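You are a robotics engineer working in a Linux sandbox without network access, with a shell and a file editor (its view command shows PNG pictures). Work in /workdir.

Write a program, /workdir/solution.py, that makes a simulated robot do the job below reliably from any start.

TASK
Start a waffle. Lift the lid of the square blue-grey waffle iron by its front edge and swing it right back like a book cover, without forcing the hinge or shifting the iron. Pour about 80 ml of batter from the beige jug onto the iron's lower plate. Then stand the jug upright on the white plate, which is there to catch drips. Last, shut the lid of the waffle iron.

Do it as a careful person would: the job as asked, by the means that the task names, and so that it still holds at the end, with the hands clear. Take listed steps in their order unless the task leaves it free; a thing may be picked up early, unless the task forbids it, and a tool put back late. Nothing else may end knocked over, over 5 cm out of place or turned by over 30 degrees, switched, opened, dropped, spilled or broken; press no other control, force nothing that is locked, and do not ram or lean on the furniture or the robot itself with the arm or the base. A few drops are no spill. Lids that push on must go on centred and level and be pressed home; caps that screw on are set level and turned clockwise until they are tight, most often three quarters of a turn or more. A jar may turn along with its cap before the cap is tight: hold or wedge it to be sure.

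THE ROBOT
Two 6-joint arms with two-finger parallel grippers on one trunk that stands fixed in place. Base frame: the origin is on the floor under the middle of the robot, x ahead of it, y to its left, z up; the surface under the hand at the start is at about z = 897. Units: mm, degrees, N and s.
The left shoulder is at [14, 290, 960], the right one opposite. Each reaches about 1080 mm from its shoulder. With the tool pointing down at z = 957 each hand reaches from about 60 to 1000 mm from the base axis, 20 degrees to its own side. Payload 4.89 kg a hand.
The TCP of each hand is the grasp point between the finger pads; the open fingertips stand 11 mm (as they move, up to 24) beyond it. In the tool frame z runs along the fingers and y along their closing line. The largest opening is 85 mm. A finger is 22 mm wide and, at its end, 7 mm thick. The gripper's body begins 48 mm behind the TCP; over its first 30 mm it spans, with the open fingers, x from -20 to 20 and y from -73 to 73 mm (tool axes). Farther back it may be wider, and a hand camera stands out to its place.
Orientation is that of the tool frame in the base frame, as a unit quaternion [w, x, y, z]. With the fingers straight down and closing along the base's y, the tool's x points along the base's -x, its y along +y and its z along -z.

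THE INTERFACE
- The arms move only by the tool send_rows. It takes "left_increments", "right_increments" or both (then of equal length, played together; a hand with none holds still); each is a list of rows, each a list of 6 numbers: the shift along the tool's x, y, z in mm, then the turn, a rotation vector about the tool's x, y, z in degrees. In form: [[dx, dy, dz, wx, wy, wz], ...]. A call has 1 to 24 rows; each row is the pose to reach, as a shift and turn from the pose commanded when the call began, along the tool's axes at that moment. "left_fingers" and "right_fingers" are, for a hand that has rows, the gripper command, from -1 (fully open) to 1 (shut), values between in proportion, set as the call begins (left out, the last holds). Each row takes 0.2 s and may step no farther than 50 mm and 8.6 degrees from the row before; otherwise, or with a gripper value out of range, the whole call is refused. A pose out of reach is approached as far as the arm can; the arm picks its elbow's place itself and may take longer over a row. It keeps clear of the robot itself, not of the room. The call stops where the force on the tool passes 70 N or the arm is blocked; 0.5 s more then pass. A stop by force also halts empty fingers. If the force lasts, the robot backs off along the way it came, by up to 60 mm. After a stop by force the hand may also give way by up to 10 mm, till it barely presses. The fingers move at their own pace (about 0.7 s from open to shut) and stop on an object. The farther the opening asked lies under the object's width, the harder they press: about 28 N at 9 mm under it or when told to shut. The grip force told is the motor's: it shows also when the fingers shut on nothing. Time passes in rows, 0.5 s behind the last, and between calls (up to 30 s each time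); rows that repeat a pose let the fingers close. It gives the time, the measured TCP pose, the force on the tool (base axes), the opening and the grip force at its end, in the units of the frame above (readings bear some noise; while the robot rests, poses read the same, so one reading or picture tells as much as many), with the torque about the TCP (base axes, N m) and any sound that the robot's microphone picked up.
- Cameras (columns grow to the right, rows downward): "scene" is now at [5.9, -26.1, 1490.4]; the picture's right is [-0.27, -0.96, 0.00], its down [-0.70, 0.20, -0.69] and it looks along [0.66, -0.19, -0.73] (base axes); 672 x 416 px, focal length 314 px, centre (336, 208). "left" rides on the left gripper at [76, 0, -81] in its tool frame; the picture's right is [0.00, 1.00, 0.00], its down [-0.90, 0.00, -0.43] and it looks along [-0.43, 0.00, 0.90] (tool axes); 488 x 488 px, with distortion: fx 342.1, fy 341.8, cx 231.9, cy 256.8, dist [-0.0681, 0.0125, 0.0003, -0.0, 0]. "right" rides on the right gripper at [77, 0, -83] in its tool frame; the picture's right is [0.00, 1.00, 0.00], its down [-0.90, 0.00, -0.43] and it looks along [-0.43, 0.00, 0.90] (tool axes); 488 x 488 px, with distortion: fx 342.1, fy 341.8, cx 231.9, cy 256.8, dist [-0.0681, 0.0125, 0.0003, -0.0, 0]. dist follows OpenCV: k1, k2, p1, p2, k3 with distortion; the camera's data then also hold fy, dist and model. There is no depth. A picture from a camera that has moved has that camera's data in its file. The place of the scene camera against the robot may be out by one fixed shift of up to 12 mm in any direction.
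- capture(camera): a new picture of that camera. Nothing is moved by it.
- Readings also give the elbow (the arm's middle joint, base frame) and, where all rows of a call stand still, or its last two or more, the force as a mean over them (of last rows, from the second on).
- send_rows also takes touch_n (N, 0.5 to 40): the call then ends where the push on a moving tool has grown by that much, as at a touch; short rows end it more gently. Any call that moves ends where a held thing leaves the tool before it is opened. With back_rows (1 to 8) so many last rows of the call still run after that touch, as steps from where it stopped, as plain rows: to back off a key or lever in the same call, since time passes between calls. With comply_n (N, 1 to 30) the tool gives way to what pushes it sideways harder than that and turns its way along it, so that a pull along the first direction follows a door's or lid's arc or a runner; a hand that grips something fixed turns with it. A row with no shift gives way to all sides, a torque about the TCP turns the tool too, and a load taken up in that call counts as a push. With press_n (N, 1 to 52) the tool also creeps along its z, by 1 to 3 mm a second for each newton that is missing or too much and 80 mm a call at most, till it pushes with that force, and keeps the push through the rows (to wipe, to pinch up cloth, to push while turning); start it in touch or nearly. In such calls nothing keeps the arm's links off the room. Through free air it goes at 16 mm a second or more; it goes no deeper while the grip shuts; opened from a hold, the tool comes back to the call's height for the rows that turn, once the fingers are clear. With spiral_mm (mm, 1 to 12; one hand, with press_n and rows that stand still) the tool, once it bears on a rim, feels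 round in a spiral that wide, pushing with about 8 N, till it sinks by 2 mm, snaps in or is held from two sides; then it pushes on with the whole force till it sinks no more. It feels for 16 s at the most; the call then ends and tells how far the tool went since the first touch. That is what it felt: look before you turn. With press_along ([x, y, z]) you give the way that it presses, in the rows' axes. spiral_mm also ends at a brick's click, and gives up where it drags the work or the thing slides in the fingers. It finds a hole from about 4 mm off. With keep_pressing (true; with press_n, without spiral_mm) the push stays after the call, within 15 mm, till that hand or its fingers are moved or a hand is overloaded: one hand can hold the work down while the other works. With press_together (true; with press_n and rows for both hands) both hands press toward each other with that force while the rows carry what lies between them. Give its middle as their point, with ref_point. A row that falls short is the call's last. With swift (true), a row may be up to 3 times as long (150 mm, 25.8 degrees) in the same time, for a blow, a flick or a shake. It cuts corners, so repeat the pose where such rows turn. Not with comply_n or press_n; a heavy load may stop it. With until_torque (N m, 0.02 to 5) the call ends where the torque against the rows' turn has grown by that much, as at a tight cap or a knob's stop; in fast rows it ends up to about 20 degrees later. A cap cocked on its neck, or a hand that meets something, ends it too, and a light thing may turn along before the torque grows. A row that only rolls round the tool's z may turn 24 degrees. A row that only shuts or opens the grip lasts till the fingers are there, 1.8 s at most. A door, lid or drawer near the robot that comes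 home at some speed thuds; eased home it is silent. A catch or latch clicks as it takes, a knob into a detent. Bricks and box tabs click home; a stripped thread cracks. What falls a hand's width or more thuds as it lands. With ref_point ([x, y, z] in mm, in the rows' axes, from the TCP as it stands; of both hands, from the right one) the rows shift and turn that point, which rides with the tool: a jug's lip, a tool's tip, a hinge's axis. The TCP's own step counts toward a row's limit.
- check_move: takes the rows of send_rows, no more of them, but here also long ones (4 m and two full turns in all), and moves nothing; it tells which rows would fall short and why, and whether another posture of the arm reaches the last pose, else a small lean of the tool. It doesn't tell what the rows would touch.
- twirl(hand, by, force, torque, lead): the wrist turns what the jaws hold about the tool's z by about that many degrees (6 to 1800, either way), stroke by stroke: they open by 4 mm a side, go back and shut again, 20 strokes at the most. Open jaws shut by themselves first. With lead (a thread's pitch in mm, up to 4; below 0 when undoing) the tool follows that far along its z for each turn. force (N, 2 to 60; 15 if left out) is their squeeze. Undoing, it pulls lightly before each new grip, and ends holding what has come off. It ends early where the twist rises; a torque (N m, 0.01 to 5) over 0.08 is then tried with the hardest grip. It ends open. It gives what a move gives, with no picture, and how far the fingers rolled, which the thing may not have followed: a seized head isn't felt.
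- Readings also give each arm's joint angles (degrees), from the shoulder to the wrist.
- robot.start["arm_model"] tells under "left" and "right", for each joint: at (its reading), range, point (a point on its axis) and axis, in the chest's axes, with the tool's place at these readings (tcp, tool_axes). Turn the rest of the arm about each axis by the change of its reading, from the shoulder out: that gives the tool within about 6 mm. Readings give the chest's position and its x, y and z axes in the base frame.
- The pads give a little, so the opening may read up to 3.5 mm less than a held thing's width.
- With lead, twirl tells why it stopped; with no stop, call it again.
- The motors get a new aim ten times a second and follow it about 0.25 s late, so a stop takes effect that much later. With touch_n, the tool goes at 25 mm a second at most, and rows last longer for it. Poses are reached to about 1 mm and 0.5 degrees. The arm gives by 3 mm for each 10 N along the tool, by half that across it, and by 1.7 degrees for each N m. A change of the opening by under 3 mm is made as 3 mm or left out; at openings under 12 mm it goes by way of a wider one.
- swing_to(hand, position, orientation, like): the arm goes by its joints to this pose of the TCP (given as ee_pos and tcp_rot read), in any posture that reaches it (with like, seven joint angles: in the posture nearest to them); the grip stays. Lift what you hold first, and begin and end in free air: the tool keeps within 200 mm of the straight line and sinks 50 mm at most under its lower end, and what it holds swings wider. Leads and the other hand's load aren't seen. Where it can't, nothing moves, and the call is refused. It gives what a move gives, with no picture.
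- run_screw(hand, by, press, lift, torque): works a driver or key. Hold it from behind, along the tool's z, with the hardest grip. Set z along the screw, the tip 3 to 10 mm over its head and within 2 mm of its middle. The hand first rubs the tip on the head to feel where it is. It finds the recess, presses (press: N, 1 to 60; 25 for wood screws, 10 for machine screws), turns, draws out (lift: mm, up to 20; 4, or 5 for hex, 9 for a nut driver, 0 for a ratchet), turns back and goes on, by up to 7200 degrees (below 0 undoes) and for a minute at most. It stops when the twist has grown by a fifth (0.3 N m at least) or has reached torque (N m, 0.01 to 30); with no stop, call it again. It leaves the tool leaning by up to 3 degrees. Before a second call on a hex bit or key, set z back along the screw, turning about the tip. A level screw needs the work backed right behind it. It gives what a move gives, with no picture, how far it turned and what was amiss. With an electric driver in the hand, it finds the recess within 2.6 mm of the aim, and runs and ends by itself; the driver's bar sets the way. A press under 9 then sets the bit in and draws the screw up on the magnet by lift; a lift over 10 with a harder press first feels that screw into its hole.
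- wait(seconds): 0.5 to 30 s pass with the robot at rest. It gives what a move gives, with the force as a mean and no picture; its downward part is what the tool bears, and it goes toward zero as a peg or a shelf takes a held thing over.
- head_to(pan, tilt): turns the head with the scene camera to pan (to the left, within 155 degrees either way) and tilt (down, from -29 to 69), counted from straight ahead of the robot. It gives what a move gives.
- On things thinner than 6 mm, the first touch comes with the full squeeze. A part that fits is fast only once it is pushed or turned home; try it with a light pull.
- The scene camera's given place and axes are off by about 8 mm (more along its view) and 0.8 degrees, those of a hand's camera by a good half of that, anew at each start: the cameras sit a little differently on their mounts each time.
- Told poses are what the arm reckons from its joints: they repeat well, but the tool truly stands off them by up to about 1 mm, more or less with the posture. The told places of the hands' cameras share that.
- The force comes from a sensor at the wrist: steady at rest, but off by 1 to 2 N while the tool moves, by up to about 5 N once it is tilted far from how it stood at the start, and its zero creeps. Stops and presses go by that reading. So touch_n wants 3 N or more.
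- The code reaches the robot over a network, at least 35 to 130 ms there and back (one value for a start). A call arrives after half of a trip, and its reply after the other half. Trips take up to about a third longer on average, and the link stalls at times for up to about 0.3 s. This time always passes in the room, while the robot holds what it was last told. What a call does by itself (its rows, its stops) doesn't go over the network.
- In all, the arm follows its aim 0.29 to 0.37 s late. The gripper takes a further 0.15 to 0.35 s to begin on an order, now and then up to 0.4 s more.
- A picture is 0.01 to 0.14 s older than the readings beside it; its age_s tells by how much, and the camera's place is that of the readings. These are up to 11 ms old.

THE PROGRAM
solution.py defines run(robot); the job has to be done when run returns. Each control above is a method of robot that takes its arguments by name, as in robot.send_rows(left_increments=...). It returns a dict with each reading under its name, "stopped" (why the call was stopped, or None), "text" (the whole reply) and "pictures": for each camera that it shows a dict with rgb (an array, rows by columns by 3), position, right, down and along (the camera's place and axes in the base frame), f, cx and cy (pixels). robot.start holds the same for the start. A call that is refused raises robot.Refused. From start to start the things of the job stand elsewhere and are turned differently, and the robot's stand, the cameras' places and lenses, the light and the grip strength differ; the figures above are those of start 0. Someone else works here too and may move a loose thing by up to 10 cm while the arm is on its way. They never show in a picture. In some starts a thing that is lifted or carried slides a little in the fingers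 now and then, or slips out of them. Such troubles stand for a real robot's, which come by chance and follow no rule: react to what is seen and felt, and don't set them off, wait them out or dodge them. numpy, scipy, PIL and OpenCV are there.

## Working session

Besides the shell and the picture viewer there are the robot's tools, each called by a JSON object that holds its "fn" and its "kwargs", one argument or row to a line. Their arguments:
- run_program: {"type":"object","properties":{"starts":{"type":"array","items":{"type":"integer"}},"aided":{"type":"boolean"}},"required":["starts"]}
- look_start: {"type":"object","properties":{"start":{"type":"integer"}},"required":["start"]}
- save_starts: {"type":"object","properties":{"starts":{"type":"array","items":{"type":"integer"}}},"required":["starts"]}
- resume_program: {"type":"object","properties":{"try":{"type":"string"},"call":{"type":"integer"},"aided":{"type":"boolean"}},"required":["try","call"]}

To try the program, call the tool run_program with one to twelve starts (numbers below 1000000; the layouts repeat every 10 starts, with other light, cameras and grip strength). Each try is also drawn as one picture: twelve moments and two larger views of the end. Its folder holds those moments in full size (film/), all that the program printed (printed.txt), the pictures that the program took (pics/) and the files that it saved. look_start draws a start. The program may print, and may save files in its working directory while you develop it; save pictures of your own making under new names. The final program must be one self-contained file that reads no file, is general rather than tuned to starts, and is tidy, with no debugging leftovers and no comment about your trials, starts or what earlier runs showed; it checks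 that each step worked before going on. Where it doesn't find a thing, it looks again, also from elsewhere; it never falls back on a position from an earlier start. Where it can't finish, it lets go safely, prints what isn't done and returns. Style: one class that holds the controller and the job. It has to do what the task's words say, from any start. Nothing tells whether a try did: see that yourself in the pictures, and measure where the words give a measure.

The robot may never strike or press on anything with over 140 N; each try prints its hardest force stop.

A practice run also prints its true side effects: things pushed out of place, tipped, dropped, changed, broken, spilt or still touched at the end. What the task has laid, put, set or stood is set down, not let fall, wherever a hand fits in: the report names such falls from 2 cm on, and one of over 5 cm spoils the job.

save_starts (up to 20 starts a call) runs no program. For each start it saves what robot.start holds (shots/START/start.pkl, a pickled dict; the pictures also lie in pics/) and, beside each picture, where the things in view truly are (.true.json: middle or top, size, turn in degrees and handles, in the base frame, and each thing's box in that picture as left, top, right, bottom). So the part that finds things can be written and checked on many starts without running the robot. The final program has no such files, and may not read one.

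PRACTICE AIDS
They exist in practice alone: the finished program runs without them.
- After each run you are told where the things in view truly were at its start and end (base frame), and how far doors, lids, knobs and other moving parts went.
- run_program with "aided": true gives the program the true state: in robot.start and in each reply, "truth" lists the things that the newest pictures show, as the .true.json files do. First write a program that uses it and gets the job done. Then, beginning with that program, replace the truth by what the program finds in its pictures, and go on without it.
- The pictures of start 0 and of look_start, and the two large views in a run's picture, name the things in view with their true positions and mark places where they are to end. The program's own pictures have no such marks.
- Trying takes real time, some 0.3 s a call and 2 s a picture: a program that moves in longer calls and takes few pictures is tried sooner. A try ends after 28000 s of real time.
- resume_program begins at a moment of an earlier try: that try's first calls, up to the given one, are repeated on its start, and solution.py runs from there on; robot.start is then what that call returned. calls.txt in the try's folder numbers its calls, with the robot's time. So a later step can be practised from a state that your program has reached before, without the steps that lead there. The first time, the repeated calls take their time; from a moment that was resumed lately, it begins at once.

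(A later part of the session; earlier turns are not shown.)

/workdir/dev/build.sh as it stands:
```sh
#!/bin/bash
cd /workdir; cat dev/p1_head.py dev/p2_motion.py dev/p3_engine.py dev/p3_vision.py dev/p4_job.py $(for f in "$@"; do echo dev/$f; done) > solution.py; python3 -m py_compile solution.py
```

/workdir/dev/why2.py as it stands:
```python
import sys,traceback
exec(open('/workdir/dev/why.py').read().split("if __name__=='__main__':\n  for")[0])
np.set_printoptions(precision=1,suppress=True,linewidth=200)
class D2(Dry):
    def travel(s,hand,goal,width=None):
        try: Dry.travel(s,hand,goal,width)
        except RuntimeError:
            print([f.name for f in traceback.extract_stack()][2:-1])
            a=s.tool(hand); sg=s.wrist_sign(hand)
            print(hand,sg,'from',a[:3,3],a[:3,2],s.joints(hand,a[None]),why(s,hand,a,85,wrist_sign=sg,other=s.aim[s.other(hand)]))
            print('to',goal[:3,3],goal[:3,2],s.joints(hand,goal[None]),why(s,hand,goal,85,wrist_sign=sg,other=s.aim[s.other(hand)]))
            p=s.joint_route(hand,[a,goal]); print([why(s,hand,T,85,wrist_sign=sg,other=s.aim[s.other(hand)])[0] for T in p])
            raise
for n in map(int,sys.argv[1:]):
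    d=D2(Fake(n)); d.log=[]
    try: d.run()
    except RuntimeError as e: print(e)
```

```bash
cd /workdir; dev/build.sh p5_debug.py; sed -i 's/for n in map(int,sys.argv\[1:\]):\n    d=D2/&/' dev/why2.py; python3 dev/why2.py 20 40 | cut -c1-1500
```

```text
12 done: find the iron, the jug and the plate
60 done: open the lid
   poured 45 of 244; excess -0.10
   poured 78 of 244; excess 0.07
Poured 78 ml.
220 done: pour the batter
['place_jug', 'set_wrist', 'park']
right -1 from [363.2 143.6 994.7] [0.7 0.7 0. ] [[ 52.5  15.4 119.2  44.6 -97.5 -98. ]] [(11, 'fingers', 'plate0'), (21, 'fingers', 'jug0')]
to [ 545. -540. 1300.] [ 1.  -0.1  0. ] [[-52.7 -22.5 105.6  -6.9 -42.3   0. ]] [(39, 'arm', 'trunk'), (77, 'hand', 'own')]
[(11, 'fingers', 'plate0'), (-4, 'fingers', 'jug0'), (-13, 'fingers', 'jug0'), (-13, 'fingers', 'jug0'), (3, 'fingers', 'jug0'), (25, 'fingers', 'jug1'), (49, 'fingers', 'jug1'), (79, 'fingers', 'jug1'), (93, 'fingers', 'iron1'), (95, 'fingers', 'iron1'), (102, 'fingers', 'iron1'), (76, 'fingers', 'neighbours0'), (42, 'fingers', 'neighbours0'), (10, 'fingers', 'neighbours0'), (-13, 'fingers', 'neighbours0'), (-13, 'fingers', 'neighbours0'), (-13, 'fingers', 'neighbours0'), (-13, 'fingers', 'neighbours0'), (-13, 'fingers', 'neighbours0'), (-9, 'fingers', 'neighbours0'), (0, 'fingers', 'neighbours0'), (12, 'fingers', 'neighbours0'), (27, 'fingers', 'neighbours0'), (44, 'fingers', 'neighbours0'), (49, 'arm', 'trunk'), (39, 'arm', 'trunk')]
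Stopped, as no free way for the right arm. Not done: stand the jug on the plate; shut the lid.
['withdraw', 'park']
right -1 from [363.2 143.6 994.7] [0.7 0.7 0. ] [[ 52.5  15.4 119.2  44.6 -97.5 -98. ]] [(11, 'fingers', 'plate0'), (21, 'fingers', 'jug0')]
to [ 545. -540. 1300.] [ 1.  -0.1  0. ] [[-52.7 -22.5 105.6  -6.9 -42.3   0. ]] [(39, 'arm', 'trunk'), (77, 'hand', 'own')]
[(11, 'fingers', 'plate0'), (-4, 'fingers', 'jug0'), (-13, 'fingers', 'jug0'), (-13, 'fingers', 'jug0'), (3, 'fingers', 'jug0'), (25, 'fingers', 'jug1'), (49, 'fingers', 'jug1'), (79, 'fingers', 'jug1'), (93, 'fingers', 'iron1'), (95, 'fingers', 'iron1'), (102, 'fingers', 'iron1'), (76, 'fingers', 'neighbours0'), (42, 'fingers', 'neighbours0'), (10, 'fingers', 'neighbours0'), (-13, 'fingers', 'neighbours0'), (-13, 'fingers', 'neighbours0'), (-13, 'fingers', 'neighbours0'), (-13, 'fingers', 'neighbours0'), (-13, 'fingers', 'neighbours0'), (-9, 'fingers', 'neighbours0'), (0, 'fingers', 'neighbours0'), (12, 'fingers', 'neighbours0'), (27, 'fingers', 'neighbours0'), (44, 'fingers', 'neighbours0'), (49, 'arm', 'trunk'), (39, 'arm', 'trunk')]
Not done: taking the hands away (no free way for the right arm).
12 done: find the iron, the jug and the plate
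60 done: open the lid
   poured 45 of 244; excess -0.10
   poured 78 of 244; excess 0.07
Poured 78 ml.
186 done: pour the batter
['place_jug', 'set_wrist', 'park']
right -1 from [439.3  19.6 994.7] [1.  0.3 0. ] [[  49.5   14.2  120.8   45.  -124.5   98. ]] [(11, 'fingers', 'plate0'), (21, 'fingers', 'jug0')]
to [ 545. -540. 1300.] [ 1.  -0.1  0. ] [[-52.7 -22.5 105.6  -6.9 -42.3   0. ]] [(39, 'arm', 'trunk'), (77, 'hand', 'own')]
[(11, 'fingers', 'plate0'), (20, 'fingers', 'jug1'), (12, 'fingers', 'jug1'), (36, 'fingers', 'jug1'), (62, 'fingers', 'iron0'), (77, 'fingers', 'iron0'), (97, 'fingers', 'iron1'), (67, 'fingers', 'neighbours0'), (32, 'fingers', 'neighbours0'), (0, 'fingers', 'neighbours0'), (-10, 'fingers', 'neighbours0'), (-13, 'fingers', 'neighbours0'), (-13, 'fingers', 'neighbours0'), (-13, 'fingers', 'neighbours0'), (-13, 'fingers', 'neighbours0'), (-12, 'fingers', 'neighbours0'), (-3, 'fingers', 'neighbours0'), (8, 'fingers', 'neighbours0'), (22, 'fingers', 'neighbours0'), (38, 'fingers', 'neighbours0'), (51, 'arm', 'trunk'), (39, 'arm', 'trunk')]
Stopped, as no free way for the right arm. Not done: stand the jug on the plate; shut the lid.
['withdraw', 'park']
right -1 from [439.3  19.6 994.7] [1.  0.3 0. ] [[  49.5   14.2  120.8   45.  -124.5   98. ]] [(11, 'fingers', 'plate0'), (21, 'fingers', 'jug0')]
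to [ 545. -540. 1300.] [ 1.  -0.1  0. ] [[-52.7 -22.5 105.6  -6.9 -42.3   0. ]] [(39, 'arm', 'trunk'), (77, 'hand', 'own')]
[(11, 'fingers', 'plate0'), (20, 'fingers', 'jug1'), (12, 'fingers', 'jug1'), (36, 'fingers', 'jug1'), (62, 'fingers', 'iron0'), (77, 'fingers', 'iron0'), (97, 'fingers', 'iron1'), (67, 'fingers', 'neighbours0'), (32, 'fingers', 'neighbours0'), (0, 'fingers', 'neighbours0'), (-10, 'fingers', 'neighbours0'), (-13, 'fingers', 'neighbours0'), (-13, 'fingers', 'neighbours0'), (-13, 'fingers', 'neighbours0'), (-13, 'fingers', 'neighbours0'), (-12, 'fingers', 'neighbours0'), (-3, 'fingers', 'neighbours0'), (8, 'fingers', 'neighbours0'), (22, 'fingers', 'neighbours0'), (38, 'fingers', 'neighbours0'), (51, 'arm', 'trunk'), (39, 'arm', 'trunk')]
Not done: taking the hands away (no free way for the right arm).
```

{"fn": "run_program", "kwargs": {
  "starts": [0,1,3,7],
  "aided": true
}}

```text
start 0: the program ran to its end; ended at 882 s after 414 calls; force stops 0; side effects: batter jug tipped; batter jug is still touched; picture: runs/018_start0/film.png
truly, at the start (base frame, mm): waffle iron lid middle [716.0, 50.0, 979.0], turned to -0.0 degrees (shut 0.0, open 100.0); batter jug middle [538.0, -257.0, 957.0], turned -100.0 degrees; waffle iron middle [711.0, 50.0, 929.0], turned -90.0 degrees; side plate middle [490.0, 150.0, 908.0], turned 90.0 degrees; citrus press ram middle [720.0, -280.0, 1161.0], slid to -0.0 (shut 0.0, open 70.0)
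truly, at the end (base frame, mm): waffle iron lid middle [845.0, 50.0, 1069.0], turned to 97.4 degrees (shut 0.0, open 100.0); batter jug middle [540.0, 125.0, 1216.0], turned -33.0 degrees; waffle iron middle [711.0, 50.0, 929.0], turned -90.0 degrees; side plate middle [490.0, 150.0, 908.0], turned 90.0 degrees; sandwich press switch middle [609.0, 310.0, 925.0], turned to -7.0 degrees (shut -7.0, open 7.0); slice of bread middle [479.0, 740.0, 916.0]; sandwich middle [477.0, 419.0, 931.0], turned -90.0 degrees; bread board middle [480.0, 808.0, 903.0], turned -90.0 degrees; sandwich board middle [480.0, 419.0, 903.0], turned -90.0 degrees
truly, parts that move: waffle iron lid turns from 0 (shut) to 100 (open) degrees: -0 at the start, -0 to 97.4 on the way, 97.4 at the end; citrus press ram slides from 0 (shut) to 70 (open) mm: -0 at the start, -0 to -0 on the way, -0 at the end; gas button slides from 0 (shut) to 5 (open) mm: -0 at the start, -0 to -0 on the way, -0 at the end; soda maker head slides from 0 (shut) to 110 (open) mm: 0.5 at the start, 0.5 to 0.5 on the way, 0.5 at the end; sandwich press switch turns from -7 (shut) to 7 (open) degrees: -7 at the start, -7 to -7 on the way, -7 at the end; citrus press lever turns from 0 (shut) to 90 (open) degrees: -0 at the start, -0 to -0 on the way, -0 at the end; sandwich press lid turns from 0 (shut) to 100 (open) degrees: -0 at the start, -0 to -0 on the way, -0 at the end; waffle iron switch turns from -25 (shut) to 25 (open) degrees: -25 at the start, -25 to -25 on the way, -25 at the end
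0 tilt 2.4 true 3 | grip [6.7 7.  0.5] [-0.3  2.5 -4.1] w 11.7
755    SLID width 12.7 -> 11.2 None
The jug shifted in the fingers.
756 watch grip 0.58 0 err [-5.4  3.  -3.1] yaw 1.6 tilt 44.9 true 44 | grip [5.9 6.3 6.9] [-0.5  2.7 -4.1] w 11.2
   landed stopped in row 21 (right hand): the force on the tool changed by as much as was asked; the commanded pose now lies on the row's line, as far along as the tool got [ 0.2  0.3 -5.6]
792 inspect jug 0.6 0.5 err [-0.8  0.5 -0.4] yaw 0.3 tilt 0.0 true 0
   jug plan 35 right (90, 'azimuth', 53)
806 confirm jug 0.64 0 err [0.6 0.2 1.4] yaw -0.5 tilt 0.0 true 0
817 watch grip 0.5 0 err [ 0.4 -1.1 -0.4] yaw -1.3 tilt 0.7 true 3 | grip [ 1.  -0.5 -1.1] [ 0.4 -0.3 -0.2] w 11.7
830 level 0.59 [0.6, 34.3, 2.22] err [ 1.1  2.5 -0.8] yaw -7.9 tilt 2.2 true 3 | grip [ 4.6 -7.7  0.7] [-1.1  2.1  6.6] w 11.7
845 watch grip 0.38 0 err [ 4.4 -1.9  9.5] yaw -8.5 tilt 1.9 true 3 | grip [-1.  -7.4 -9.5] [-0.3  2.   7.3] w 11.7
853    SLID width 12.7 -> 11.2 None
The jug shifted in the fingers.
854 watch grip 0.38 0 err [  3.7   2.7 -10.1] yaw -13.6 tilt 45.3 true 45 | grip [-4.2 -7.7  6.7] [-0.9  2.2  6.7] w 11.2
857 watch grip 0.36 0 err [ 3.1  2.7 -9.7] yaw -13.6 tilt 45.4 true 45 | grip [-3.9 -7.8  6.8] [-0.9  2.2  6.7] w 11.2
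861 watch grip 0.29 0 err [ 7.7 -5.5 -1.4] yaw -13.2 tilt 45.1 true 45 | grip [-4.1 -5.6 -5.3] [-0.5  2.5  6.5] w 11.2
864 watch grip 0.36 0 err [ 8.8 -4.5 -2.2] yaw -13.5 tilt 45.7 true 45 | grip [-5.1 -6.7 -5.5] [-1.   1.9  6.6] w 11.2
867 watch grip 0.31 0 err [ 3.9  1.  -8.2] yaw -13.6 tilt 45.4 true 45 | grip [-4.  -7.3  4.1] [-0.9  2.2  6.7] w 11.2
Stopped, as the jug does not stay put in the fingers. Not done: pour the batter; stand the jug on the plate; shut the lid.
869    SLID width 11.2 -> 11.2 None
The jug shifted in the fingers.
870 watch grip 0.37 0 err [ 3.   2.1 -9.7] yaw -13.6 tilt 45.4 true 45 | grip [-4.  -7.3  6.3] [-1.   2.2  6.6] w 11.2
872 watch grip 0.24 0 err [ 8.7 -4.6 -2.3] yaw -13.4 tilt 44.9 true 45 | grip [-4.5 -6.3 -5.2] [-0.9  2.7  6.4] w 11.2
875 watch grip 0.37 0 err [  2.8   2.7 -10. ] yaw -13.5 tilt 45.6 true 45 | grip [-4.1 -7.2  6.5] [-0.9  2.   6.6] w 11.2
878 watch grip 0.27 0 err [ 9.3 -3.  -1.5] yaw -13.8 tilt 45.9 true 45 | grip [-4.4 -7.7 -5.6] [-1.2  1.7  6.7] w 11.2
880 watch grip 0.31 0 err [ 8.9 -2.8 -1.9] yaw -13.7 tilt 45.7 true 45 | grip [-3.7 -8.  -4.5] [-1.1  1.9  6.7] w 11.2
Not done: taking the hands away (the jug does not stay put in the fingers).

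start 1: the program ran to its end; ended at 539 s after 264 calls; force stops 0; side effects: none; picture: runs/018_start1/film.png
truly, at the start (base frame, mm): waffle iron lid middle [766.0, 100.0, 979.0], turned to -0.0 degrees (shut 0.0, open 100.0); batter jug middle [477.0, -96.0, 957.0], turned -106.0 degrees; waffle iron middle [761.0, 100.0, 929.0], turned -90.0 degrees; side plate middle [505.0, 223.0, 908.0], turned -6.0 degrees
truly, at the end (base frame, mm): waffle iron lid middle [766.0, 100.0, 979.0], turned to -0.0 degrees (shut 0.0, open 100.0); batter jug middle [500.0, 242.0, 965.0], turned -75.0 degrees; waffle iron middle [761.0, 100.0, 929.0], turned -90.0 degrees; side plate middle [505.0, 223.0, 908.0], turned -6.0 degrees; sandwich middle [527.0, 469.0, 931.0], turned -90.0 degrees; soda bottle cap middle [710.0, -635.0, 1110.0], turned 90.0 degrees; sandwich board middle [530.0, 469.0, 903.0], turned -90.0 degrees
truly, parts that move: waffle iron lid turns from 0 (shut) to 100 (open) degrees: -0 at the start, -0 to 98.2 on the way, -0 at the end; citrus press ram slides from 0 (shut) to 70 (open) mm: -0 at the start, -0 to -0 on the way, -0 at the end; sandwich press switch turns from -7 (shut) to 7 (open) degrees: -7 at the start, -7 to -7 on the way, -7 at the end; sandwich press lid turns from 0 (shut) to 100 (open) degrees: -0 at the start, -0 to -0 on the way, -0 at the end; citrus press lever turns from 0 (shut) to 90 (open) degrees: -0 at the start, -0 to -0 on the way, -0 at the end; waffle iron switch turns from -25 (shut) to 25 (open) degrees: -25 at the start, -25 to -25 on the way, -25 at the end; tableware top drawer slides from 0 (shut) to 440 (open) mm: 0 at the start, 0 to 0 on the way, 0 at the end; toaster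 lever slides from 0 (shut) to 76 (open) mm: -0 at the start, -0 to -0 on the way, -0 at the end
 excess 3.02
223 watch grip 0.69 0 err [-0.9  0.6  0.4] yaw 0.9 tilt 40.9 true 42 | grip [2.9 1.  0.7] [-0.9  0.4 -0.9] w 12.9
   onset 52.64 tilt 57.21
237 watch grip 0.63 0 err [ 0.2  0.1 -0.4] yaw -0.0 tilt 55.8 true 56 | grip [ 1.4 -1.1  1.4] [-0.1  0.5 -0.4] w 12.9
257 level 0.77 [0.53, 40.9, 0.48] err [ 0.3  0.  -0.6] yaw 0.4 tilt 0.5 true 1 | grip [ 1.4 -1.1  0.3] [-0.8 -0.7 -0.7] w 12.9
279 watch grip 0.71 0 err [-1.   1.7 -0. ] yaw 0.4 tilt 0.8 true 1 | grip [2.6 1.1 0.3] [-0.5 -0.4 -0.6] w 12.9
   poured 0 of 238; excess 4.63
288 watch grip 0.74 0 err [-0.5  0.4  1.1] yaw 0.7 tilt 41.0 true 42 | grip [3.  1.1 0.2] [-1.1  0.6 -0.9] w 12.9
   onset 52.57 tilt 58.67
302 watch grip 0.64 0 err [ 0.3  0.3 -0.1] yaw 1.1 tilt 57.1 true 58 | grip [ 1.5 -1.   1.2] [-0.1  0.8 -0.3] w 12.9
322 level 0.75 [0.53, 39.81, 0.44] err [ 0.6 -0.8 -0.4] yaw 0.7 tilt 0.4 true 0 | grip [ 1.4 -1.1  0.9] [-0.9 -0.6 -0.8] w 12.9
345 watch grip 0.7 0 err [-0.7  1.2  0.5] yaw 0.9 tilt 0.6 true 0 | grip [2.7 0.8 0.2] [-0.5 -0.3 -0.7] w 12.9
   poured 7 of 238; excess 5.61
354 watch grip 0.71 0 err [-1.7  0.2  0.5] yaw 1.0 tilt 41.6 true 42 | grip [3.  1.1 0.1] [-1.1  0.7 -0.9] w 12.9
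   onset 53.06 tilt 64.04
369 watch grip 0.64 0 err [-0.1  0.1 -0.8] yaw 1.0 tilt 62.5 true 63 | grip [ 1.7 -1.3  1.5] [-0.2  1.1 -0.3] w 12.9
389 level 0.76 [0.57, 27.64, 0.73] err [ 0.5 -0.4 -0.8] yaw 0.7 tilt 0.7 true 1 | grip [ 1.4 -1.1  0.4] [-0.8 -0.5 -0.6] w 12.9
411 watch grip 0.7 0 err [-0.8  1.5 -0.1] yaw 0.5 tilt 1.4 true 1 | grip [3.2 0.9 0.2] [-0.7  0.2 -0.6] w 12.9
   poured 86 of 238; excess 5.11
Poured 86 ml.
411 done: pour the batter
425 inspect plate 0.71 0 err [0.9 0. ]
433 watch grip 0.64 0 err [-0.3  0.4 -0.5] yaw 0.6 tilt 0.4 true 1 | grip [ 2.1 -0.4  0.3] [-0.7 -0.2 -0.6] w 12.9
446 inspect plate 0.81 0 err [ 0.7 -0.8]
454 watch grip 0.67 0 err [-1.6  0.6 -0.1] yaw 0.6 tilt 0.3 true 0 | grip [2.6 0.2 0.2] [-0.8  0.1 -0.5] w 12.9
   landed stopped in row 17 (left hand): the force on the tool changed by as much as was asked; the commanded pose now lies on the row's line, as far along as the tool got [-0.   0.3 -0.4]
478 inspect jug 0.64 0.6 err [-0.8 -0.2  0. ] yaw 0.8 tilt 0.0 true 0
480 inspect plate 0.91 0 err [-0.2 -0.3]
480 done: stand the jug on the plate
   lid plan ('left', (60, 0, -1, 0))
485 confirm iron 0.78 98.57 err [-0.8  0.4 -0.2] yaw 0.1 lid true 97.9
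534 confirm iron 0.6 0.04 err [-0.4  0.8 -0.4] yaw 0.1 lid true -0.0
   lid force 9.1
534 done: shut the lid

start 3: the program ran to its end; ended at 236 s after 121 calls; force stops 0; side effects: batter jug tipped; batter jug is still touched; picture: runs/018_start3/film.png
truly, at the start (base frame, mm): waffle iron lid middle [716.0, 50.0, 979.0], turned to -0.0 degrees (shut 0.0, open 100.0); batter jug middle [462.0, -125.0, 957.0], turned -102.0 degrees; waffle iron middle [711.0, 50.0, 929.0], turned -90.0 degrees; side plate middle [490.0, 150.0, 908.0], turned 90.0 degrees; citrus press ram middle [720.0, -280.0, 1161.0], slid to -0.0 (shut 0.0, open 70.0)
truly, at the end (base frame, mm): waffle iron lid middle [842.0, 50.0, 1070.0], turned to 95.8 degrees (shut 0.0, open 100.0); batter jug middle [424.0, -112.0, 1212.0], turned -90.0 degrees; waffle iron middle [711.0, 50.0, 929.0], turned -90.0 degrees; side plate middle [490.0, 150.0, 908.0], turned 90.0 degrees; citrus press ram middle [720.0, -280.0, 1161.0], slid to -0.0 (shut 0.0, open 70.0); soda bottle cap middle [660.0, -685.0, 1110.0], turned 90.0 degrees; gas button middle [710.0, -560.0, 1289.0], slid to -0.0 (shut 0.0, open 5.0); soda maker head middle [716.0, -560.0, 1262.0], slid to 0.5 (shut 0.0, open 110.0); citrus press lever middle [790.0, -340.0, 1319.0], turned to -0.0 degrees (shut 0.0, open 90.0); soda bottle middle [660.0, -685.0, 1006.0], turned 90.0 degrees
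truly, parts that move: waffle iron lid turns from 0 (shut) to 100 (open) degrees: -0 at the start, -0 to 95.8 on the way, 95.8 at the end; citrus press ram slides from 0 (shut) to 70 (open) mm: -0 at the start, -0 to -0 on the way, -0 at the end; gas button slides from 0 (shut) to 5 (open) mm: -0 at the start, -0 to -0 on the way, -0 at the end; soda maker head slides from 0 (shut) to 110 (open) mm: 0.5 at the start, 0.5 to 0.5 on the way, 0.5 at the end; sandwich press switch turns from -7 (shut) to 7 (open) degrees: -7 at the start, -7 to -7 on the way, -7 at the end; sandwich press lid turns from 0 (shut) to 100 (open) degrees: -0 at the start, -0 to -0 on the way, -0 at the end; citrus press lever turns from 0 (shut) to 90 (open) degrees: -0 at the start, -0 to -0 on the way, -0 at the end; waffle iron switch turns from -25 (shut) to 25 (open) degrees: -25 at the start, -25 to -25 on the way, -25 at the end
e 0
112 watch grip 0.42 0 err [ 1.5  0.6 -0. ] yaw 0.0 tilt 0.9 true 2 | grip [ 2.2 -2.5  1. ] [ 1.2  0.4 -9.7] w 12.3
128 level 0.77 [0.49, 39.99, 0.92] err [-1.2 -0.4  0.1] yaw -0.9 tilt 0.9 true 2 | grip [-0.1 -1.   1.1] [ 1.3  1.  -9.1] w 12.3
144 watch grip 0.56 0 err [ 2.4 -1.9 -1.3] yaw -1.4 tilt 0.7 true 2 | grip [-0.4 -5.   2.1] [ 0.8  0.5 -8.6] w 12.3
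153    SLID width 13.6 -> 12.1 None
The jug shifted in the fingers.
154 watch grip 0.67 0 err [ 0.4  0.7 -0.2] yaw -1.0 tilt 41.9 true 42 | grip [ 1.8 -2.9  0.5] [ 1.4  2.1 -8.4] w 12.1
   landed stopped in row 16 (left hand): the force on the tool changed by as much as was asked; the commanded pose now lies on the row's line, as far along as the tool got [0.5 0.5 0.7]
188 inspect jug 0.63 0.6 err [0.6 0.8 0.3] yaw -0.4 tilt 0.0 true 0
   jug plan 32 left (90, 'azimuth', -17)
199 confirm jug 0.63 0 err [1.5 0.2 0.6] yaw -0.4 tilt 0.0 true 0
210    SLID width 14.1 -> 18.5 None
The jug shifted in the fingers.
211 watch grip 0.35 0 err [-2.7  3.3  7.7] yaw -17.3 tilt 39.4 true 45 | grip [-4.1  0.9 -6.7] [ -0.3 -39.5  -0.1] w 18.5
214 watch grip 0.27 0 err [ -6.2 -11.6  -1.1] yaw -17.1 tilt 24.5 true 45 | grip [-11.2  -0.6   6.8] [  0.2 -24.7  -0.2] w 18.5
216 watch grip 0.28 0 err [ -4.4 -12.2  -3.5] yaw -17.4 tilt 26.4 true 45 | grip [-13.8  -2.1   5.9] [ -0.2 -26.7   0.1] w 18.5
219 watch grip 0.33 0 err [ -6.9 -15.6   9.6] yaw -17.1 tilt 22.8 true 45 | grip [-9.2 -0.3 -3.6] [  0.3 -23.1  -0.2] w 18.5
222 watch grip 0.27 0 err [ -6.  -11.5   2. ] yaw -17.2 tilt 30.3 true 45 | grip [-14.4  -0.8  -1.6] [  0.  -30.7  -0.1] w 18.5
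Stopped, as the jug does not stay put in the fingers. Not done: pour the batter; stand the jug on the plate; shut the lid.
223    SLID width 18.5 -> 18.5 None
The jug shifted in the fingers.
224 watch grip 0.26 0 err [ -4.5 -18.3  10.2] yaw -17.6 tilt 20.3 true 45 | grip [-9.1 -3.1 -1.5] [ -0.7 -20.6   0.2] w 18.5
227 watch grip 0.25 0 err [ -6.8 -11.6   4. ] yaw -17.1 tilt 29.5 true 45 | grip [-12.7   0.2  -3.7] [ -0.  -29.9  -0.2] w 18.5
230 watch grip 0.2 0 err [ -5.4 -16.    8.9] yaw -17.3 tilt 20.5 true 45 | grip [-8.2 -1.9 -0.5] [ -0.  -20.9   0. ] w 18.5
232 watch grip 0.24 0 err [-10.1 -30.2  17. ] yaw -17.3 tilt 5.3 true 45 | grip [-9.7 -1.7  2.9] [-0.3 -5.6 -0. ] w 18.5
235 watch grip 0.23 0 err [ -7.1 -14.6   9.6] yaw -16.9 tilt 20.9 true 45 | grip [-7.5 -0.3 -1. ] [  0.4 -21.3  -0.3] w 18.5
Not done: taking the hands away (the jug does not stay put in the fingers).

start 7: the program ran to its end; ended at 466 s after 210 calls; force stops 0; side effects: none; picture: runs/018_start7/film.png
truly, at the start (base frame, mm): waffle iron lid middle [716.0, 0.0, 979.0], turned to -0.0 degrees (shut 0.0, open 100.0); batter jug middle [456.0, -114.0, 957.0], turned -10.0 degrees; waffle iron middle [711.0, 0.0, 929.0], turned -90.0 degrees; side plate middle [490.0, 100.0, 908.0], turned 90.0 degrees; sandwich middle [477.0, 369.0, 931.0], turned -90.0 degrees; citrus press ram middle [720.0, -330.0, 1161.0], slid to -0.0 (shut 0.0, open 70.0)
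truly, at the end (base frame, mm): waffle iron lid middle [716.0, 0.0, 979.0], turned to -0.0 degrees (shut 0.0, open 100.0); batter jug middle [473.0, 89.0, 965.0], turned 45.0 degrees; waffle iron middle [711.0, 0.0, 929.0], turned -90.0 degrees; side plate middle [490.0, 100.0, 908.0], turned 90.0 degrees; gas button middle [710.0, -610.0, 1289.0], slid to -0.0 (shut 0.0, open 5.0); soda bottle cap middle [660.0, -735.0, 1110.0], turned 90.0 degrees; soda maker head middle [716.0, -610.0, 1262.0], slid to 0.5 (shut 0.0, open 110.0); sandwich middle [477.0, 369.0, 931.0], turned -90.0 degrees
truly, parts that move: waffle iron lid turns from 0 (shut) to 100 (open) degrees: -0 at the start, -0 to 98.5 on the way, -0 at the end; citrus press ram slides from 0 (shut) to 70 (open) mm: -0 at the start, -0 to -0 on the way, -0 at the end; gas button slides from 0 (shut) to 5 (open) mm: -0 at the start, -0 to -0 on the way, -0 at the end; soda maker head slides from 0 (shut) to 110 (open) mm: 0.5 at the start, 0.5 to 0.5 on the way, 0.5 at the end; waffle iron switch turns from -25 (shut) to 25 (open) degrees: -25 at the start, -25 to -25 on the way, -25 at the end; sandwich press switch turns from -7 (shut) to 7 (open) degrees: -7 at the start, -7 to -7 on the way, -7 at the end; citrus press lever turns from 0 (shut) to 90 (open) degrees: -0 at the start, -0 to -0 on the way, -0 at the end; sandwich press lid turns from 0 (shut) to 100 (open) degrees: -0 at the start, -0 to -0 on the way, -0 at the end
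| grip [0.6 2.4 1.7] [ 0.3 -1.1 -0.2] w 13.2
178 watch grip 0.65 0 err [-0.1  1.   0.2] yaw 0.5 tilt 2.4 true 2 | grip [-0.2  2.4 -0.6] [-0.3 -2.5 -0.3] w 13.7
187 watch grip 0.71 0 err [-0.1  1.7  1.1] yaw -1.0 tilt 44.8 true 45 | grip [ 1.3  0.9 -1.3] [ 0.1 -1.6  0.1] w 13.2
   onset 54.38 tilt 57.66
202 watch grip 0.73 0 err [-0.   1.2  1.7] yaw -1.0 tilt 57.9 true 58 | grip [ 1.   1.3 -1.2] [ 0.  -1.3 -0.3] w 13.2
220 level 0.76 [0.51, 35.56, 0.16] err [ 0.2  0.2 -1.2] yaw 0.5 tilt 0.2 true 0 | grip [0.5 2.3 1.1] [ 0.3 -1.5 -0.4] w 13.2
236 watch grip 0.59 0 err [-0.3  0.6 -0. ] yaw 0.5 tilt 0.7 true 0 | grip [ 0.3  2.1 -0.6] [-0.2 -2.1 -0.5] w 13.2
   poured 9 of 211; excess 2.66
245 watch grip 0.72 0 err [-0.7  1.2  1.2] yaw -0.2 tilt 45.0 true 45 | grip [ 1.4  0.7 -0.8] [ 0.4 -1.1  0.2] w 13.2
   onset 55.0 tilt 63.29
260 watch grip 0.75 0 err [0.5 1.8 0.8] yaw 0.3 tilt 62.7 true 63 | grip [ 0.7  1.2 -1.2] [ 0.  -0.9 -0.6] w 13.2
278 level 0.76 [0.57, 27.81, 0.28] err [ 0.7  0.2 -0.1] yaw 0.6 tilt 0.3 true 0 | grip [0.2 2.7 0.9] [ 0.3 -1.3 -0.5] w 13.2
294 watch grip 0.63 0 err [0.3 0.2 0.7] yaw 0.3 tilt 0.5 true 0 | grip [ 0.1  2.5 -0.2] [-0.3 -1.8 -0.3] w 13.2
   poured 59 of 211; excess 4.45
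302 watch grip 0.69 0 err [0.1 0.8 0.7] yaw -0.3 tilt 48.3 true 48 | grip [ 1.1  1.2 -1.1] [ 0.3 -1.  -0.5] w 13.2
   onset 58.84 tilt 65.08
317 watch grip 0.76 0 err [-0.2  2.1  0.5] yaw 0.3 tilt 64.7 true 65 | grip [ 1.   1.3 -1.1] [ 0.2 -0.7 -0.8] w 13.2
336 level 0.81 [0.59, 24.21, 0.11] err [ 0.4  0.1 -0.7] yaw 0.5 tilt 0.1 true 0 | grip [0.5 2.3 0.9] [ 0.3 -1.1 -0.5] w 13.2
351 watch grip 0.65 0 err [-0.2  0.6  0.7] yaw 0.3 tilt 0.5 true 0 | grip [ 1.1  1.4 -0.1] [ 0.4 -0.7 -0.4] w 13.2
   poured 82 of 211; excess 4.28
Poured 82 ml.
351 done: pour the batter
361 inspect plate 0.71 0 err [1.2 1. ]
367 watch grip 0.48 0 err [-0.   0.4  0.9] yaw 0.1 tilt 0.9 true 0 | grip [ 1.   1.3 -0.6] [ 1.2 -1.  -0.2] w 13.2
   landed stopped in row 17 (left hand): the force on the tool changed by as much as was asked; the commanded pose now lies on the row's line, as far along as the tool got [-0.5 -0.1 -0.8]
393 inspect jug 0.65 0.51 err [-0.2 -0.   0. ] yaw 0.6 tilt 0.0 true 0
396 inspect plate 0.9 0 err [0. 0.]
396 done: stand the jug on the plate
   lid plan ('right', (48, 0, -1, -15))
409 confirm iron 0.82 98.88 err [-1.8 -0.6  0.4] yaw 0.2 lid true 98.3
458 confirm iron 0.48 0.13 err [ 0.4  1.  -0.9] yaw 0.5 lid true -0.0
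   lid force 4.6
458 done: shut the lid
```

```bash
cd /workdir; for n in 0 3; do echo == $n; cut -c1-170 runs/018_start$n/printed.txt | head -120; done
```

```text
== 0
19 inspect iron 0.61 -0.11 err [-0.7  0.5 -0.4] yaw 0.6 lid true -0.0
19 done: find the iron, the jug and the plate
   lid plan ('left', (35, 0, 1, 0))
27 confirm iron 0.53 -0.28 err [-0.4  1.2 -0.2] yaw 0.5 lid true -0.0
79 confirm iron 0.77 97.58 err [-1.2 -0.8 -0.2] yaw 0.5 lid true 97.3
   lid force 6.4
79 done: open the lid
90 inspect jug 0.67 0.37 err [0.2 0.6 0. ] yaw -0.4 tilt 0.0 true 0
   jug plan 34 right (90, 'azimuth', -10)
104 confirm jug 0.63 0 err [ 0.7 -1.6  1.6] yaw -0.9 tilt 0.0 true 0
115 watch grip 0.68 0 err [-1.6  0.   1.5] yaw -0.8 tilt 2.0 true 1 | grip [ 0.7  1.  -1.4] [ 1.  -1.8 -0.3] w 13.3
131 level 0.62 [0.78, 36.26, 1.11] err [-0.6  0.7 -1.2] yaw 0.3 tilt 1.1 true 1 | grip [1.7 0.8 1.8] [-0.  -0.9 -1.3] w 13.3
141 watch grip 0.64 0 err [-0.5 -0.   2.2] yaw 0.3 tilt 1.0 true 1 | grip [ 1.5  1.  -1.8] [-0.5 -0.8 -1.4] w 13.3
145    SLID width 13.3 -> 12.0 None
The jug shifted in the fingers.
146 watch grip 0.63 0 err [-0.2 -0.5  1.8] yaw 0.1 tilt 2.6 true 3 | grip [ 2.5  0.8 -1.3] [-0.3  1.6 -1.2] w 12.0
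   landed stopped in row 15 (right hand): the force on the tool changed by as much as was asked; the commanded pose now lies on the row's line, as far along as the tool g
177 inspect jug 0.68 0.62 err [-0.9 -0.2 -0.4] yaw 0.1 tilt 0.0 true 0
   jug plan 35 right (90, 'azimuth', 46)
190 confirm jug 0.49 0 err [-1.7 -3.6  1. ] yaw -6.6 tilt 0.0 true 0
201 watch grip 0.67 0 err [-3.8 -4.5  2.4] yaw -5.7 tilt 1.5 true 0 | grip [ 1.4  1.5 -1.4] [-0.8  0.5 -1. ] w 12.7
214 level 0.6 [0.77, 36.34, 0.2] err [-0.5  0.5 -0.4] yaw 0.3 tilt 0.2 true 0 | grip [2.2 0.6 1.3] [ 0.1 -0.1 -7. ] w 12.7
224 watch grip 0.63 0 err [0.4 0.2 2.7] yaw 0.3 tilt 0.3 true 0 | grip [ 1.8  0.1 -1.5] [-0.1  0.3 -7.1] w 12.7
232 watch grip 0.68 0 err [1.2 0.7 1. ] yaw 0.4 tilt 42.5 true 42 | grip [ 2.7 -0.3 -0.8] [-0.2  2.1 -6.7] w 11.7
   onset 54.64 tilt 57.97
247 watch grip 0.67 0 err [0.8 0.6 0.8] yaw 1.3 tilt 56.2 true 55 | grip [ 3.  -0.6 -1. ] [ 0.2  1.7 -7. ] w 11.7
250    SLID width 12.7 -> 11.2 None
The jug shifted in the fingers.
251 watch grip 0.6 0 err [ 0.3  2.5 -7.3] yaw -0.6 tilt 32.7 true 30 | grip [0.5 3.8 5.7] [ 0.6  0.4 -7.3] w 11.2
   landed stopped in row 21 (right hand): the force on the tool changed by as much as was asked; the commanded pose now lies on the row's line, as far along as the tool g
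286 inspect jug 0.57 0.4 err [-0.4  0.7 -0.4] yaw -0.2 tilt 0.0 true 0
   jug plan 35 right (90, 'azimuth', 39)
299 confirm jug 0.61 0 err [-2.2 -3.5  1. ] yaw -7.8 tilt 0.0 true 0
310 watch grip 0.6 0 err [-4.6 -4.9  2. ] yaw -6.9 tilt 0.8 true 0 | grip [ 0.7  1.3 -1.4] [-0.7  0.2 -0.8] w 12.7
325 level 0.62 [0.76, 36.38, 0.15] err [-0.8  0.9 -0.6] yaw 0.0 tilt 0.1 true 0 | grip [ 2.2 -0.7  1.4] [-0.3 -0.2 -8. ] w 12.7
335 watch grip 0.58 0 err [-0.4 -0.3  2.3] yaw 0.8 tilt 0.5 true 0 | grip [ 2.1 -0.  -1.2] [-0.6  0.2 -8.8] w 12.7
343 watch grip 0.64 0 err [ 2.1  0.8 -0.7] yaw 0.4 tilt 42.4 true 41 | grip [ 1.7 -2.1  0.4] [-1.1  1.8 -7.9] w 11.7
   onset 54.63 tilt 57.96
358 watch grip 0.65 0 err [1.8 0.5 0.3] yaw 1.5 tilt 55.7 true 55 | grip [ 2.9 -1.8 -0.4] [-0.9  2.1 -7.9] w 11.7
375 level 0.55 [0.79, 35.87, 2.69] err [-3.8 -1.4 -0.5] yaw 9.7 tilt 2.7 true 3 | grip [ 5.4 11.   0.9] [ -1.6   1.9 -16.5] w 11.7
385 watch grip 0.5 0 err [-12.1   6.8   2.7] yaw 9.7 tilt 4.9 true 3 | grip [18.5 10.8 -1.7] [ -2.1   4.2 -16.4] w 11.7
385    SLID width 12.7 -> 11.7 None
The jug shifted in the fingers.
386 watch grip 0.5 0 err [-12.6   6.7   2.5] yaw 9.5 tilt 4.1 true 3 | grip [18.3 10.8 -1.8] [ -1.4   3.5 -16.3] w 11.7
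   landed stopped in row 13 (right hand): the force on the tool changed by as much as was asked; the commanded pose now lies on the row's line, as far along as the tool g
415 inspect jug 0.66 0.55 err [-0.5  0.6 -0.4] yaw 0.1 tilt 0.0 true 0
   jug plan 15 right (80, 'azimuth', 58)
426 confirm jug 0.6 0 err [ 1.1 -0.2  1.7] yaw -1.1 tilt 0.0 true 0
438 watch grip 0.6 0 err [-1.2 -0.8 -2.3] yaw -1.1 tilt 2.0 true 0 | grip [ 0.3 -0.8  1.3] [  2.   -2.3 -10. ] w 12.7
450 level 0.61 [0.62, 36.99, 0.94] err [-0.4  0.2 -0.3] yaw 0.2 tilt 0.9 true 1 | grip [ 1.7 -1.4  1.2] [  1.3  -0.8 -11. ] w 13.3
464 watch grip 0.56 0 err [-6.  -2.7 -2.2] yaw 0.6 tilt 2.6 true 1 | grip [5.  2.7 1.7] [  3.   -1.7 -11.3] w 13.3
473 watch grip 0.63 0 err [-1.3  3.6 -3.9] yaw -0.3 tilt 42.9 true 43 | grip [ 0.6 -2.   6.6] [  0.8   0.2 -10.9] w 12.7
   onset 54.34 tilt 57.82
487 watch grip 0.66 0 err [ 0.4 -0.7  1.2] yaw 0.3 tilt 57.7 true 57 | grip [ 1.3 -2.1 -1.3] [  1.7  -0.3 -10.8] w 12.7
505 level 0.61 [0.59, 37.23, 2.71] err [-0.3  0.1 -0.7] yaw 0.5 tilt 2.7 true 4 | grip [ 3.2 -0.9  0.9] [  0.5   1.8 -10.5] w 11.7
520 watch grip 0.55 0 err [0.  0.7 1.3] yaw 0.4 tilt 3.6 true 4 | grip [ 3.5 -1.5 -0.5] [ -0.    2.5 -10.4] w 11.7
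   poured -6 of 207; excess 3.59
529 watch grip 0.63 0 err [1.7 0.3 0.6] yaw 1.2 tilt 43.6 true 43 | grip [ 2.6 -2.9 -0.5] [  0.6   2.2 -10.1] w 11.7
   onset 54.23 tilt 59.27
543 watch grip 0.65 0 err [1.4 0.8 0.9] yaw 1.3 tilt 58.6 true 58 | grip [ 3.2 -2.9 -0.2] [  0.3   2.5 -10.4] w 11.7
561 level 0.61 [0.6, 36.47, 0.83] err [-1.   0.1 -1.1] yaw -0.1 tilt 0.8 true 1 | grip [4.8 3.3 1.1] [-0.3  2.3 -8.8] w 11.7
576 watch grip 0.64 0 err [0.6 0.6 1.7] yaw 0.3 tilt 2.1 true 1 | grip [ 4.9  3.6 -0.8] [-1.1  3.2 -9.1] w 11.7
   poured -1 of 207; excess 4.68
584 watch grip 0.63 0 err [0.7 0.1 1.1] yaw -0.3 tilt 44.2 true 44 | grip [ 3.5  2.7 -0.7] [-0.4  2.4 -8.8] w 11.7
598    SLID width 12.7 -> 11.7 None
The jug shifted in the fingers.
599 watch grip 0.6 0 err [1.5 0.  1.7] yaw -0.6 tilt 35.6 true 36 | grip [ 4.4  3.1 -0.8] [-1.   3.2 -9. ] w 11.7
   landed stopped in row 14 (right hand): the force on the tool changed by as much as was asked; the commanded pose now lies on the row's line, as far along as the tool g
632 inspect jug 0.54 0.35 err [-2.7 -1.7 -0.4] yaw 7.4 tilt 0.0 true 0
   jug plan 35 right (90, 'azimuth', 48)
645 confirm jug 0.56 0 err [ 0.  -0.5  1.4] yaw -2.0 tilt 0.0 true 0
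656 watch grip 0.67 0 err [-0.9 -1.4  1.7] yaw -1.7 tilt 1.2 true 1 | grip [-0.1 -1.1 -1.1] [-0.2 -1.4  0.1] w 13.3
663    SLID width 13.3 -> 12.0 None
The jug shifted in the fingers.
664 watch grip 0.61 0 err [-1.9 -1.4  1.6] yaw -1.6 tilt 1.3 true 2 | grip [ 2.4 -0.  -1.5] [ 0.2  1.1 -0.7] w 12.0
   landed stopped in row 15 (right hand): the force on the tool changed by as much as was asked; the commanded pose now lies on the row's line, as far along as the tool g
695 inspect jug 0.66 0.57 err [-0.9  0.1 -0.4] yaw 0.5 tilt 0.0 true 0
   jug plan 35 right (90, 'azimuth', 47)
708 confirm jug 0.67 0 err [ 0.8 -0.7  1.6] yaw -0.2 tilt 0.0 true 0
719 watch grip 0.65 0 err [-1.4 -2.3  0.1] yaw -2.6 tilt 1.9 true 3 | grip [ 2.5  2.6 -0.1] [ 0.8  1.4 -0.4] w 11.7
732 level 0.54 [0.58, 34.6, 2.23] err [-0.2 -0.7 -0.5] yaw 0.9 tilt 2.2 true 3 | grip [4.3 5.4 1. ] [-1.2  2.2 -4.1] w 11.7
747 watch grip 0.65 0 err [-3.1 -1.3  0.3] yaw 1.0 tilt 2.4 true 3 | grip [6.7 7.  0.5] [-0.3  2.5 -4.1] w 11.7
755    SLID width 12.7 -> 11.2 None
The jug shifted in the fingers.
756 watch grip 0.58 0 err [-5.4  3.  -3.1] yaw 1.6 tilt 44.9 true 44 | grip [5.9 6.3 6.9] [-0.5  2.7 -4.1] w 11.2
   landed stopped in row 21 (right hand): the force on the tool changed by as much as was asked; the commanded pose now lies on the row's line, as far along as the tool g
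792 inspect jug 0.6 0.5 err [-0.8  0.5 -0.4] yaw 0.3 tilt 0.0 true 0
   jug plan 35 right (90, 'azimuth', 53)
806 confirm jug 0.64 0 err [0.6 0.2 1.4] yaw -0.5 tilt 0.0 true 0
817 watch grip 0.5 0 err [ 0.4 -1.1 -0.4] yaw -1.3 tilt 0.7 true 3 | grip [ 1.  -0.5 -1.1] [ 0.4 -0.3 -0.2] w 11.7
830 level 0.59 [0.6, 34.3, 2.22] err [ 1.1  2.5 -0.8] yaw -7.9 tilt 2.2 true 3 | grip [ 4.6 -7.7  0.7] [-1.1  2.1  6.6] w 11.7
845 watch grip 0.38 0 err [ 4.4 -1.9  9.5] yaw -8.5 tilt 1.9 true 3 | grip [-1.  -7.4 -9.5] [-0.3  2.   7.3] w 11.7
853    SLID width 12.7 -> 11.2 None
The jug shifted in the fingers.
854 watch grip 0.38 0 err [  3.7   2.7 -10.1] yaw -13.6 tilt 45.3 true 45 | grip [-4.2 -7.7  6.7] [-0.9  2.2  6.7] w 11.2
857 watch grip 0.36 0 err [ 3.1  2.7 -9.7] yaw -13.6 tilt 45.4 true 45 | grip [-3.9 -7.8  6.8] [-0.9  2.2  6.7] w 11.2
861 watch grip 0.29 0 err [ 7.7 -5.5 -1.4] yaw -13.2 tilt 45.1 true 45 | grip [-4.1 -5.6 -5.3] [-0.5  2.5  6.5] w 11.2
864 watch grip 0.36 0 err [ 8.8 -4.5 -2.2] yaw -13.5 tilt 45.7 true 45 | grip [-5.1 -6.7 -5.5] [-1.   1.9  6.6] w 11.2
867 watch grip 0.31 0 err [ 3.9  1.  -8.2] yaw -13.6 tilt 45.4 true 45 | grip [-4.  -7.3  4.1] [-0.9  2.2  6.7] w 11.2
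Stopped, as the jug does not stay put in the fingers. Not done: pour the batter; stand the jug on the plate; shut the lid.
869    SLID width 11.2 -> 11.2 None
The jug shifted in the fingers.
870 watch grip 0.37 0 err [ 3.   2.1 -9.7] yaw -13.6 tilt 45.4 true 45 | grip [-4.  -7.3  6.3] [-1.   2.2  6.6] w 11.2
872 watch grip 0.24 0 err [ 8.7 -4.6 -2.3] yaw -13.4 tilt 44.9 true 45 | grip [-4.5 -6.3 -5.2] [-0.9  2.7  6.4] w 11.2
875 watch grip 0.37 0 err [  2.8   2.7 -10. ] yaw -13.5 tilt 45.6 true 45 | grip [-4.1 -7.2  6.5] [-0.9  2.   6.6] w 11.2
878 watch grip 0.27 0 err [ 9.3 -3.  -1.5] yaw -13.8 tilt 45.9 true 45 | grip [-4.4 -7.7 -5.6] [-1.2  1.7  6.7] w 11.2
880 watch grip 0.31 0 err [ 8.9 -2.8 -1.9] yaw -13.7 tilt 45.7 true 45 | grip [-3.7 -8.  -4.5] [-1.1  1.9  6.7] w 11.2
Not done: taking the hands away (the jug does not stay put in the fingers).
== 3
17 inspect iron 0.69 -0.07 err [ 0.4 -1.   0.3] yaw -0.3 lid true -0.0
17 done: find the iron, the jug and the plate
   lid plan ('left', (35, 0, 1, 0))
24 confirm iron 0.6 -0.09 err [ 0.5 -0.3  0.2] yaw -0.1 lid true -0.0
72 confirm iron 0.63 96.75 err [-1.3 -0.3  0.2] yaw -0.1 lid true 95.8
   lid force 6.4
72 done: open the lid
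85 inspect jug 0.67 0.59 err [ 0.7 -0.4  0. ] yaw 0.1 tilt 0.0 true 0
   jug plan 5 left (80, 'azimuth', -22)
100 confirm jug 0.59 0 err [ 1.3 -0.3  0.8] yaw 0.5 tilt 0.0 true 0
112 watch grip 0.42 0 err [ 1.5  0.6 -0. ] yaw 0.0 tilt 0.9 true 2 | grip [ 2.2 -2.5  1. ] [ 1.2  0.4 -9.7] w 12.3
128 level 0.77 [0.49, 39.99, 0.92] err [-1.2 -0.4  0.1] yaw -0.9 tilt 0.9 true 2 | grip [-0.1 -1.   1.1] [ 1.3  1.  -9.1] w 12.3
144 watch grip 0.56 0 err [ 2.4 -1.9 -1.3] yaw -1.4 tilt 0.7 true 2 | grip [-0.4 -5.   2.1] [ 0.8  0.5 -8.6] w 12.3
153    SLID width 13.6 -> 12.1 None
The jug shifted in the fingers.
154 watch grip 0.67 0 err [ 0.4  0.7 -0.2] yaw -1.0 tilt 41.9 true 42 | grip [ 1.8 -2.9  0.5] [ 1.4  2.1 -8.4] w 12.1
   landed stopped in row 16 (left hand): the force on the tool changed by as much as was asked; the commanded pose now lies on the row's line, as far along as the tool go
188 inspect jug 0.63 0.6 err [0.6 0.8 0.3] yaw -0.4 tilt 0.0 true 0
   jug plan 32 left (90, 'azimuth', -17)
199 confirm jug 0.63 0 err [1.5 0.2 0.6] yaw -0.4 tilt 0.0 true 0
210    SLID width 14.1 -> 18.5 None
The jug shifted in the fingers.
211 watch grip 0.35 0 err [-2.7  3.3  7.7] yaw -17.3 tilt 39.4 true 45 | grip [-4.1  0.9 -6.7] [ -0.3 -39.5  -0.1] w 18.5
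214 watch grip 0.27 0 err [ -6.2 -11.6  -1.1] yaw -17.1 tilt 24.5 true 45 | grip [-11.2  -0.6   6.8] [  0.2 -24.7  -0.2] w 18.5
216 watch grip 0.28 0 err [ -4.4 -12.2  -3.5] yaw -17.4 tilt 26.4 true 45 | grip [-13.8  -2.1   5.9] [ -0.2 -26.7   0.1] w 18.5
219 watch grip 0.33 0 err [ -6.9 -15.6   9.6] yaw -17.1 tilt 22.8 true 45 | grip [-9.2 -0.3 -3.6] [  0.3 -23.1  -0.2] w 18.5
222 watch grip 0.27 0 err [ -6.  -11.5   2. ] yaw -17.2 tilt 30.3 true 45 | grip [-14.4  -0.8  -1.6] [  0.  -30.7  -0.1] w 18.5
Stopped, as the jug does not stay put in the fingers. Not done: pour the batter; stand the jug on the plate; shut the lid.
223    SLID width 18.5 -> 18.5 None
The jug shifted in the fingers.
224 watch grip 0.26 0 err [ -4.5 -18.3  10.2] yaw -17.6 tilt 20.3 true 45 | grip [-9.1 -3.1 -1.5] [ -0.7 -20.6   0.2] w 18.5
227 watch grip 0.25 0 err [ -6.8 -11.6   4. ] yaw -17.1 tilt 29.5 true 45 | grip [-12.7   0.2  -3.7] [ -0.  -29.9  -0.2] w 18.5
230 watch grip 0.2 0 err [ -5.4 -16.    8.9] yaw -17.3 tilt 20.5 true 45 | grip [-8.2 -1.9 -0.5] [ -0.  -20.9   0. ] w 18.5
232 watch grip 0.24 0 err [-10.1 -30.2  17. ] yaw -17.3 tilt 5.3 true 45 | grip [-9.7 -1.7  2.9] [-0.3 -5.6 -0. ] w 18.5
235 watch grip 0.23 0 err [ -7.1 -14.6   9.6] yaw -16.9 tilt 20.9 true 45 | grip [-7.5 -0.3 -1. ] [  0.4 -21.3  -0.3] w 18.5
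Not done: taking the hands away (the jug does not stay put in the fingers).
```

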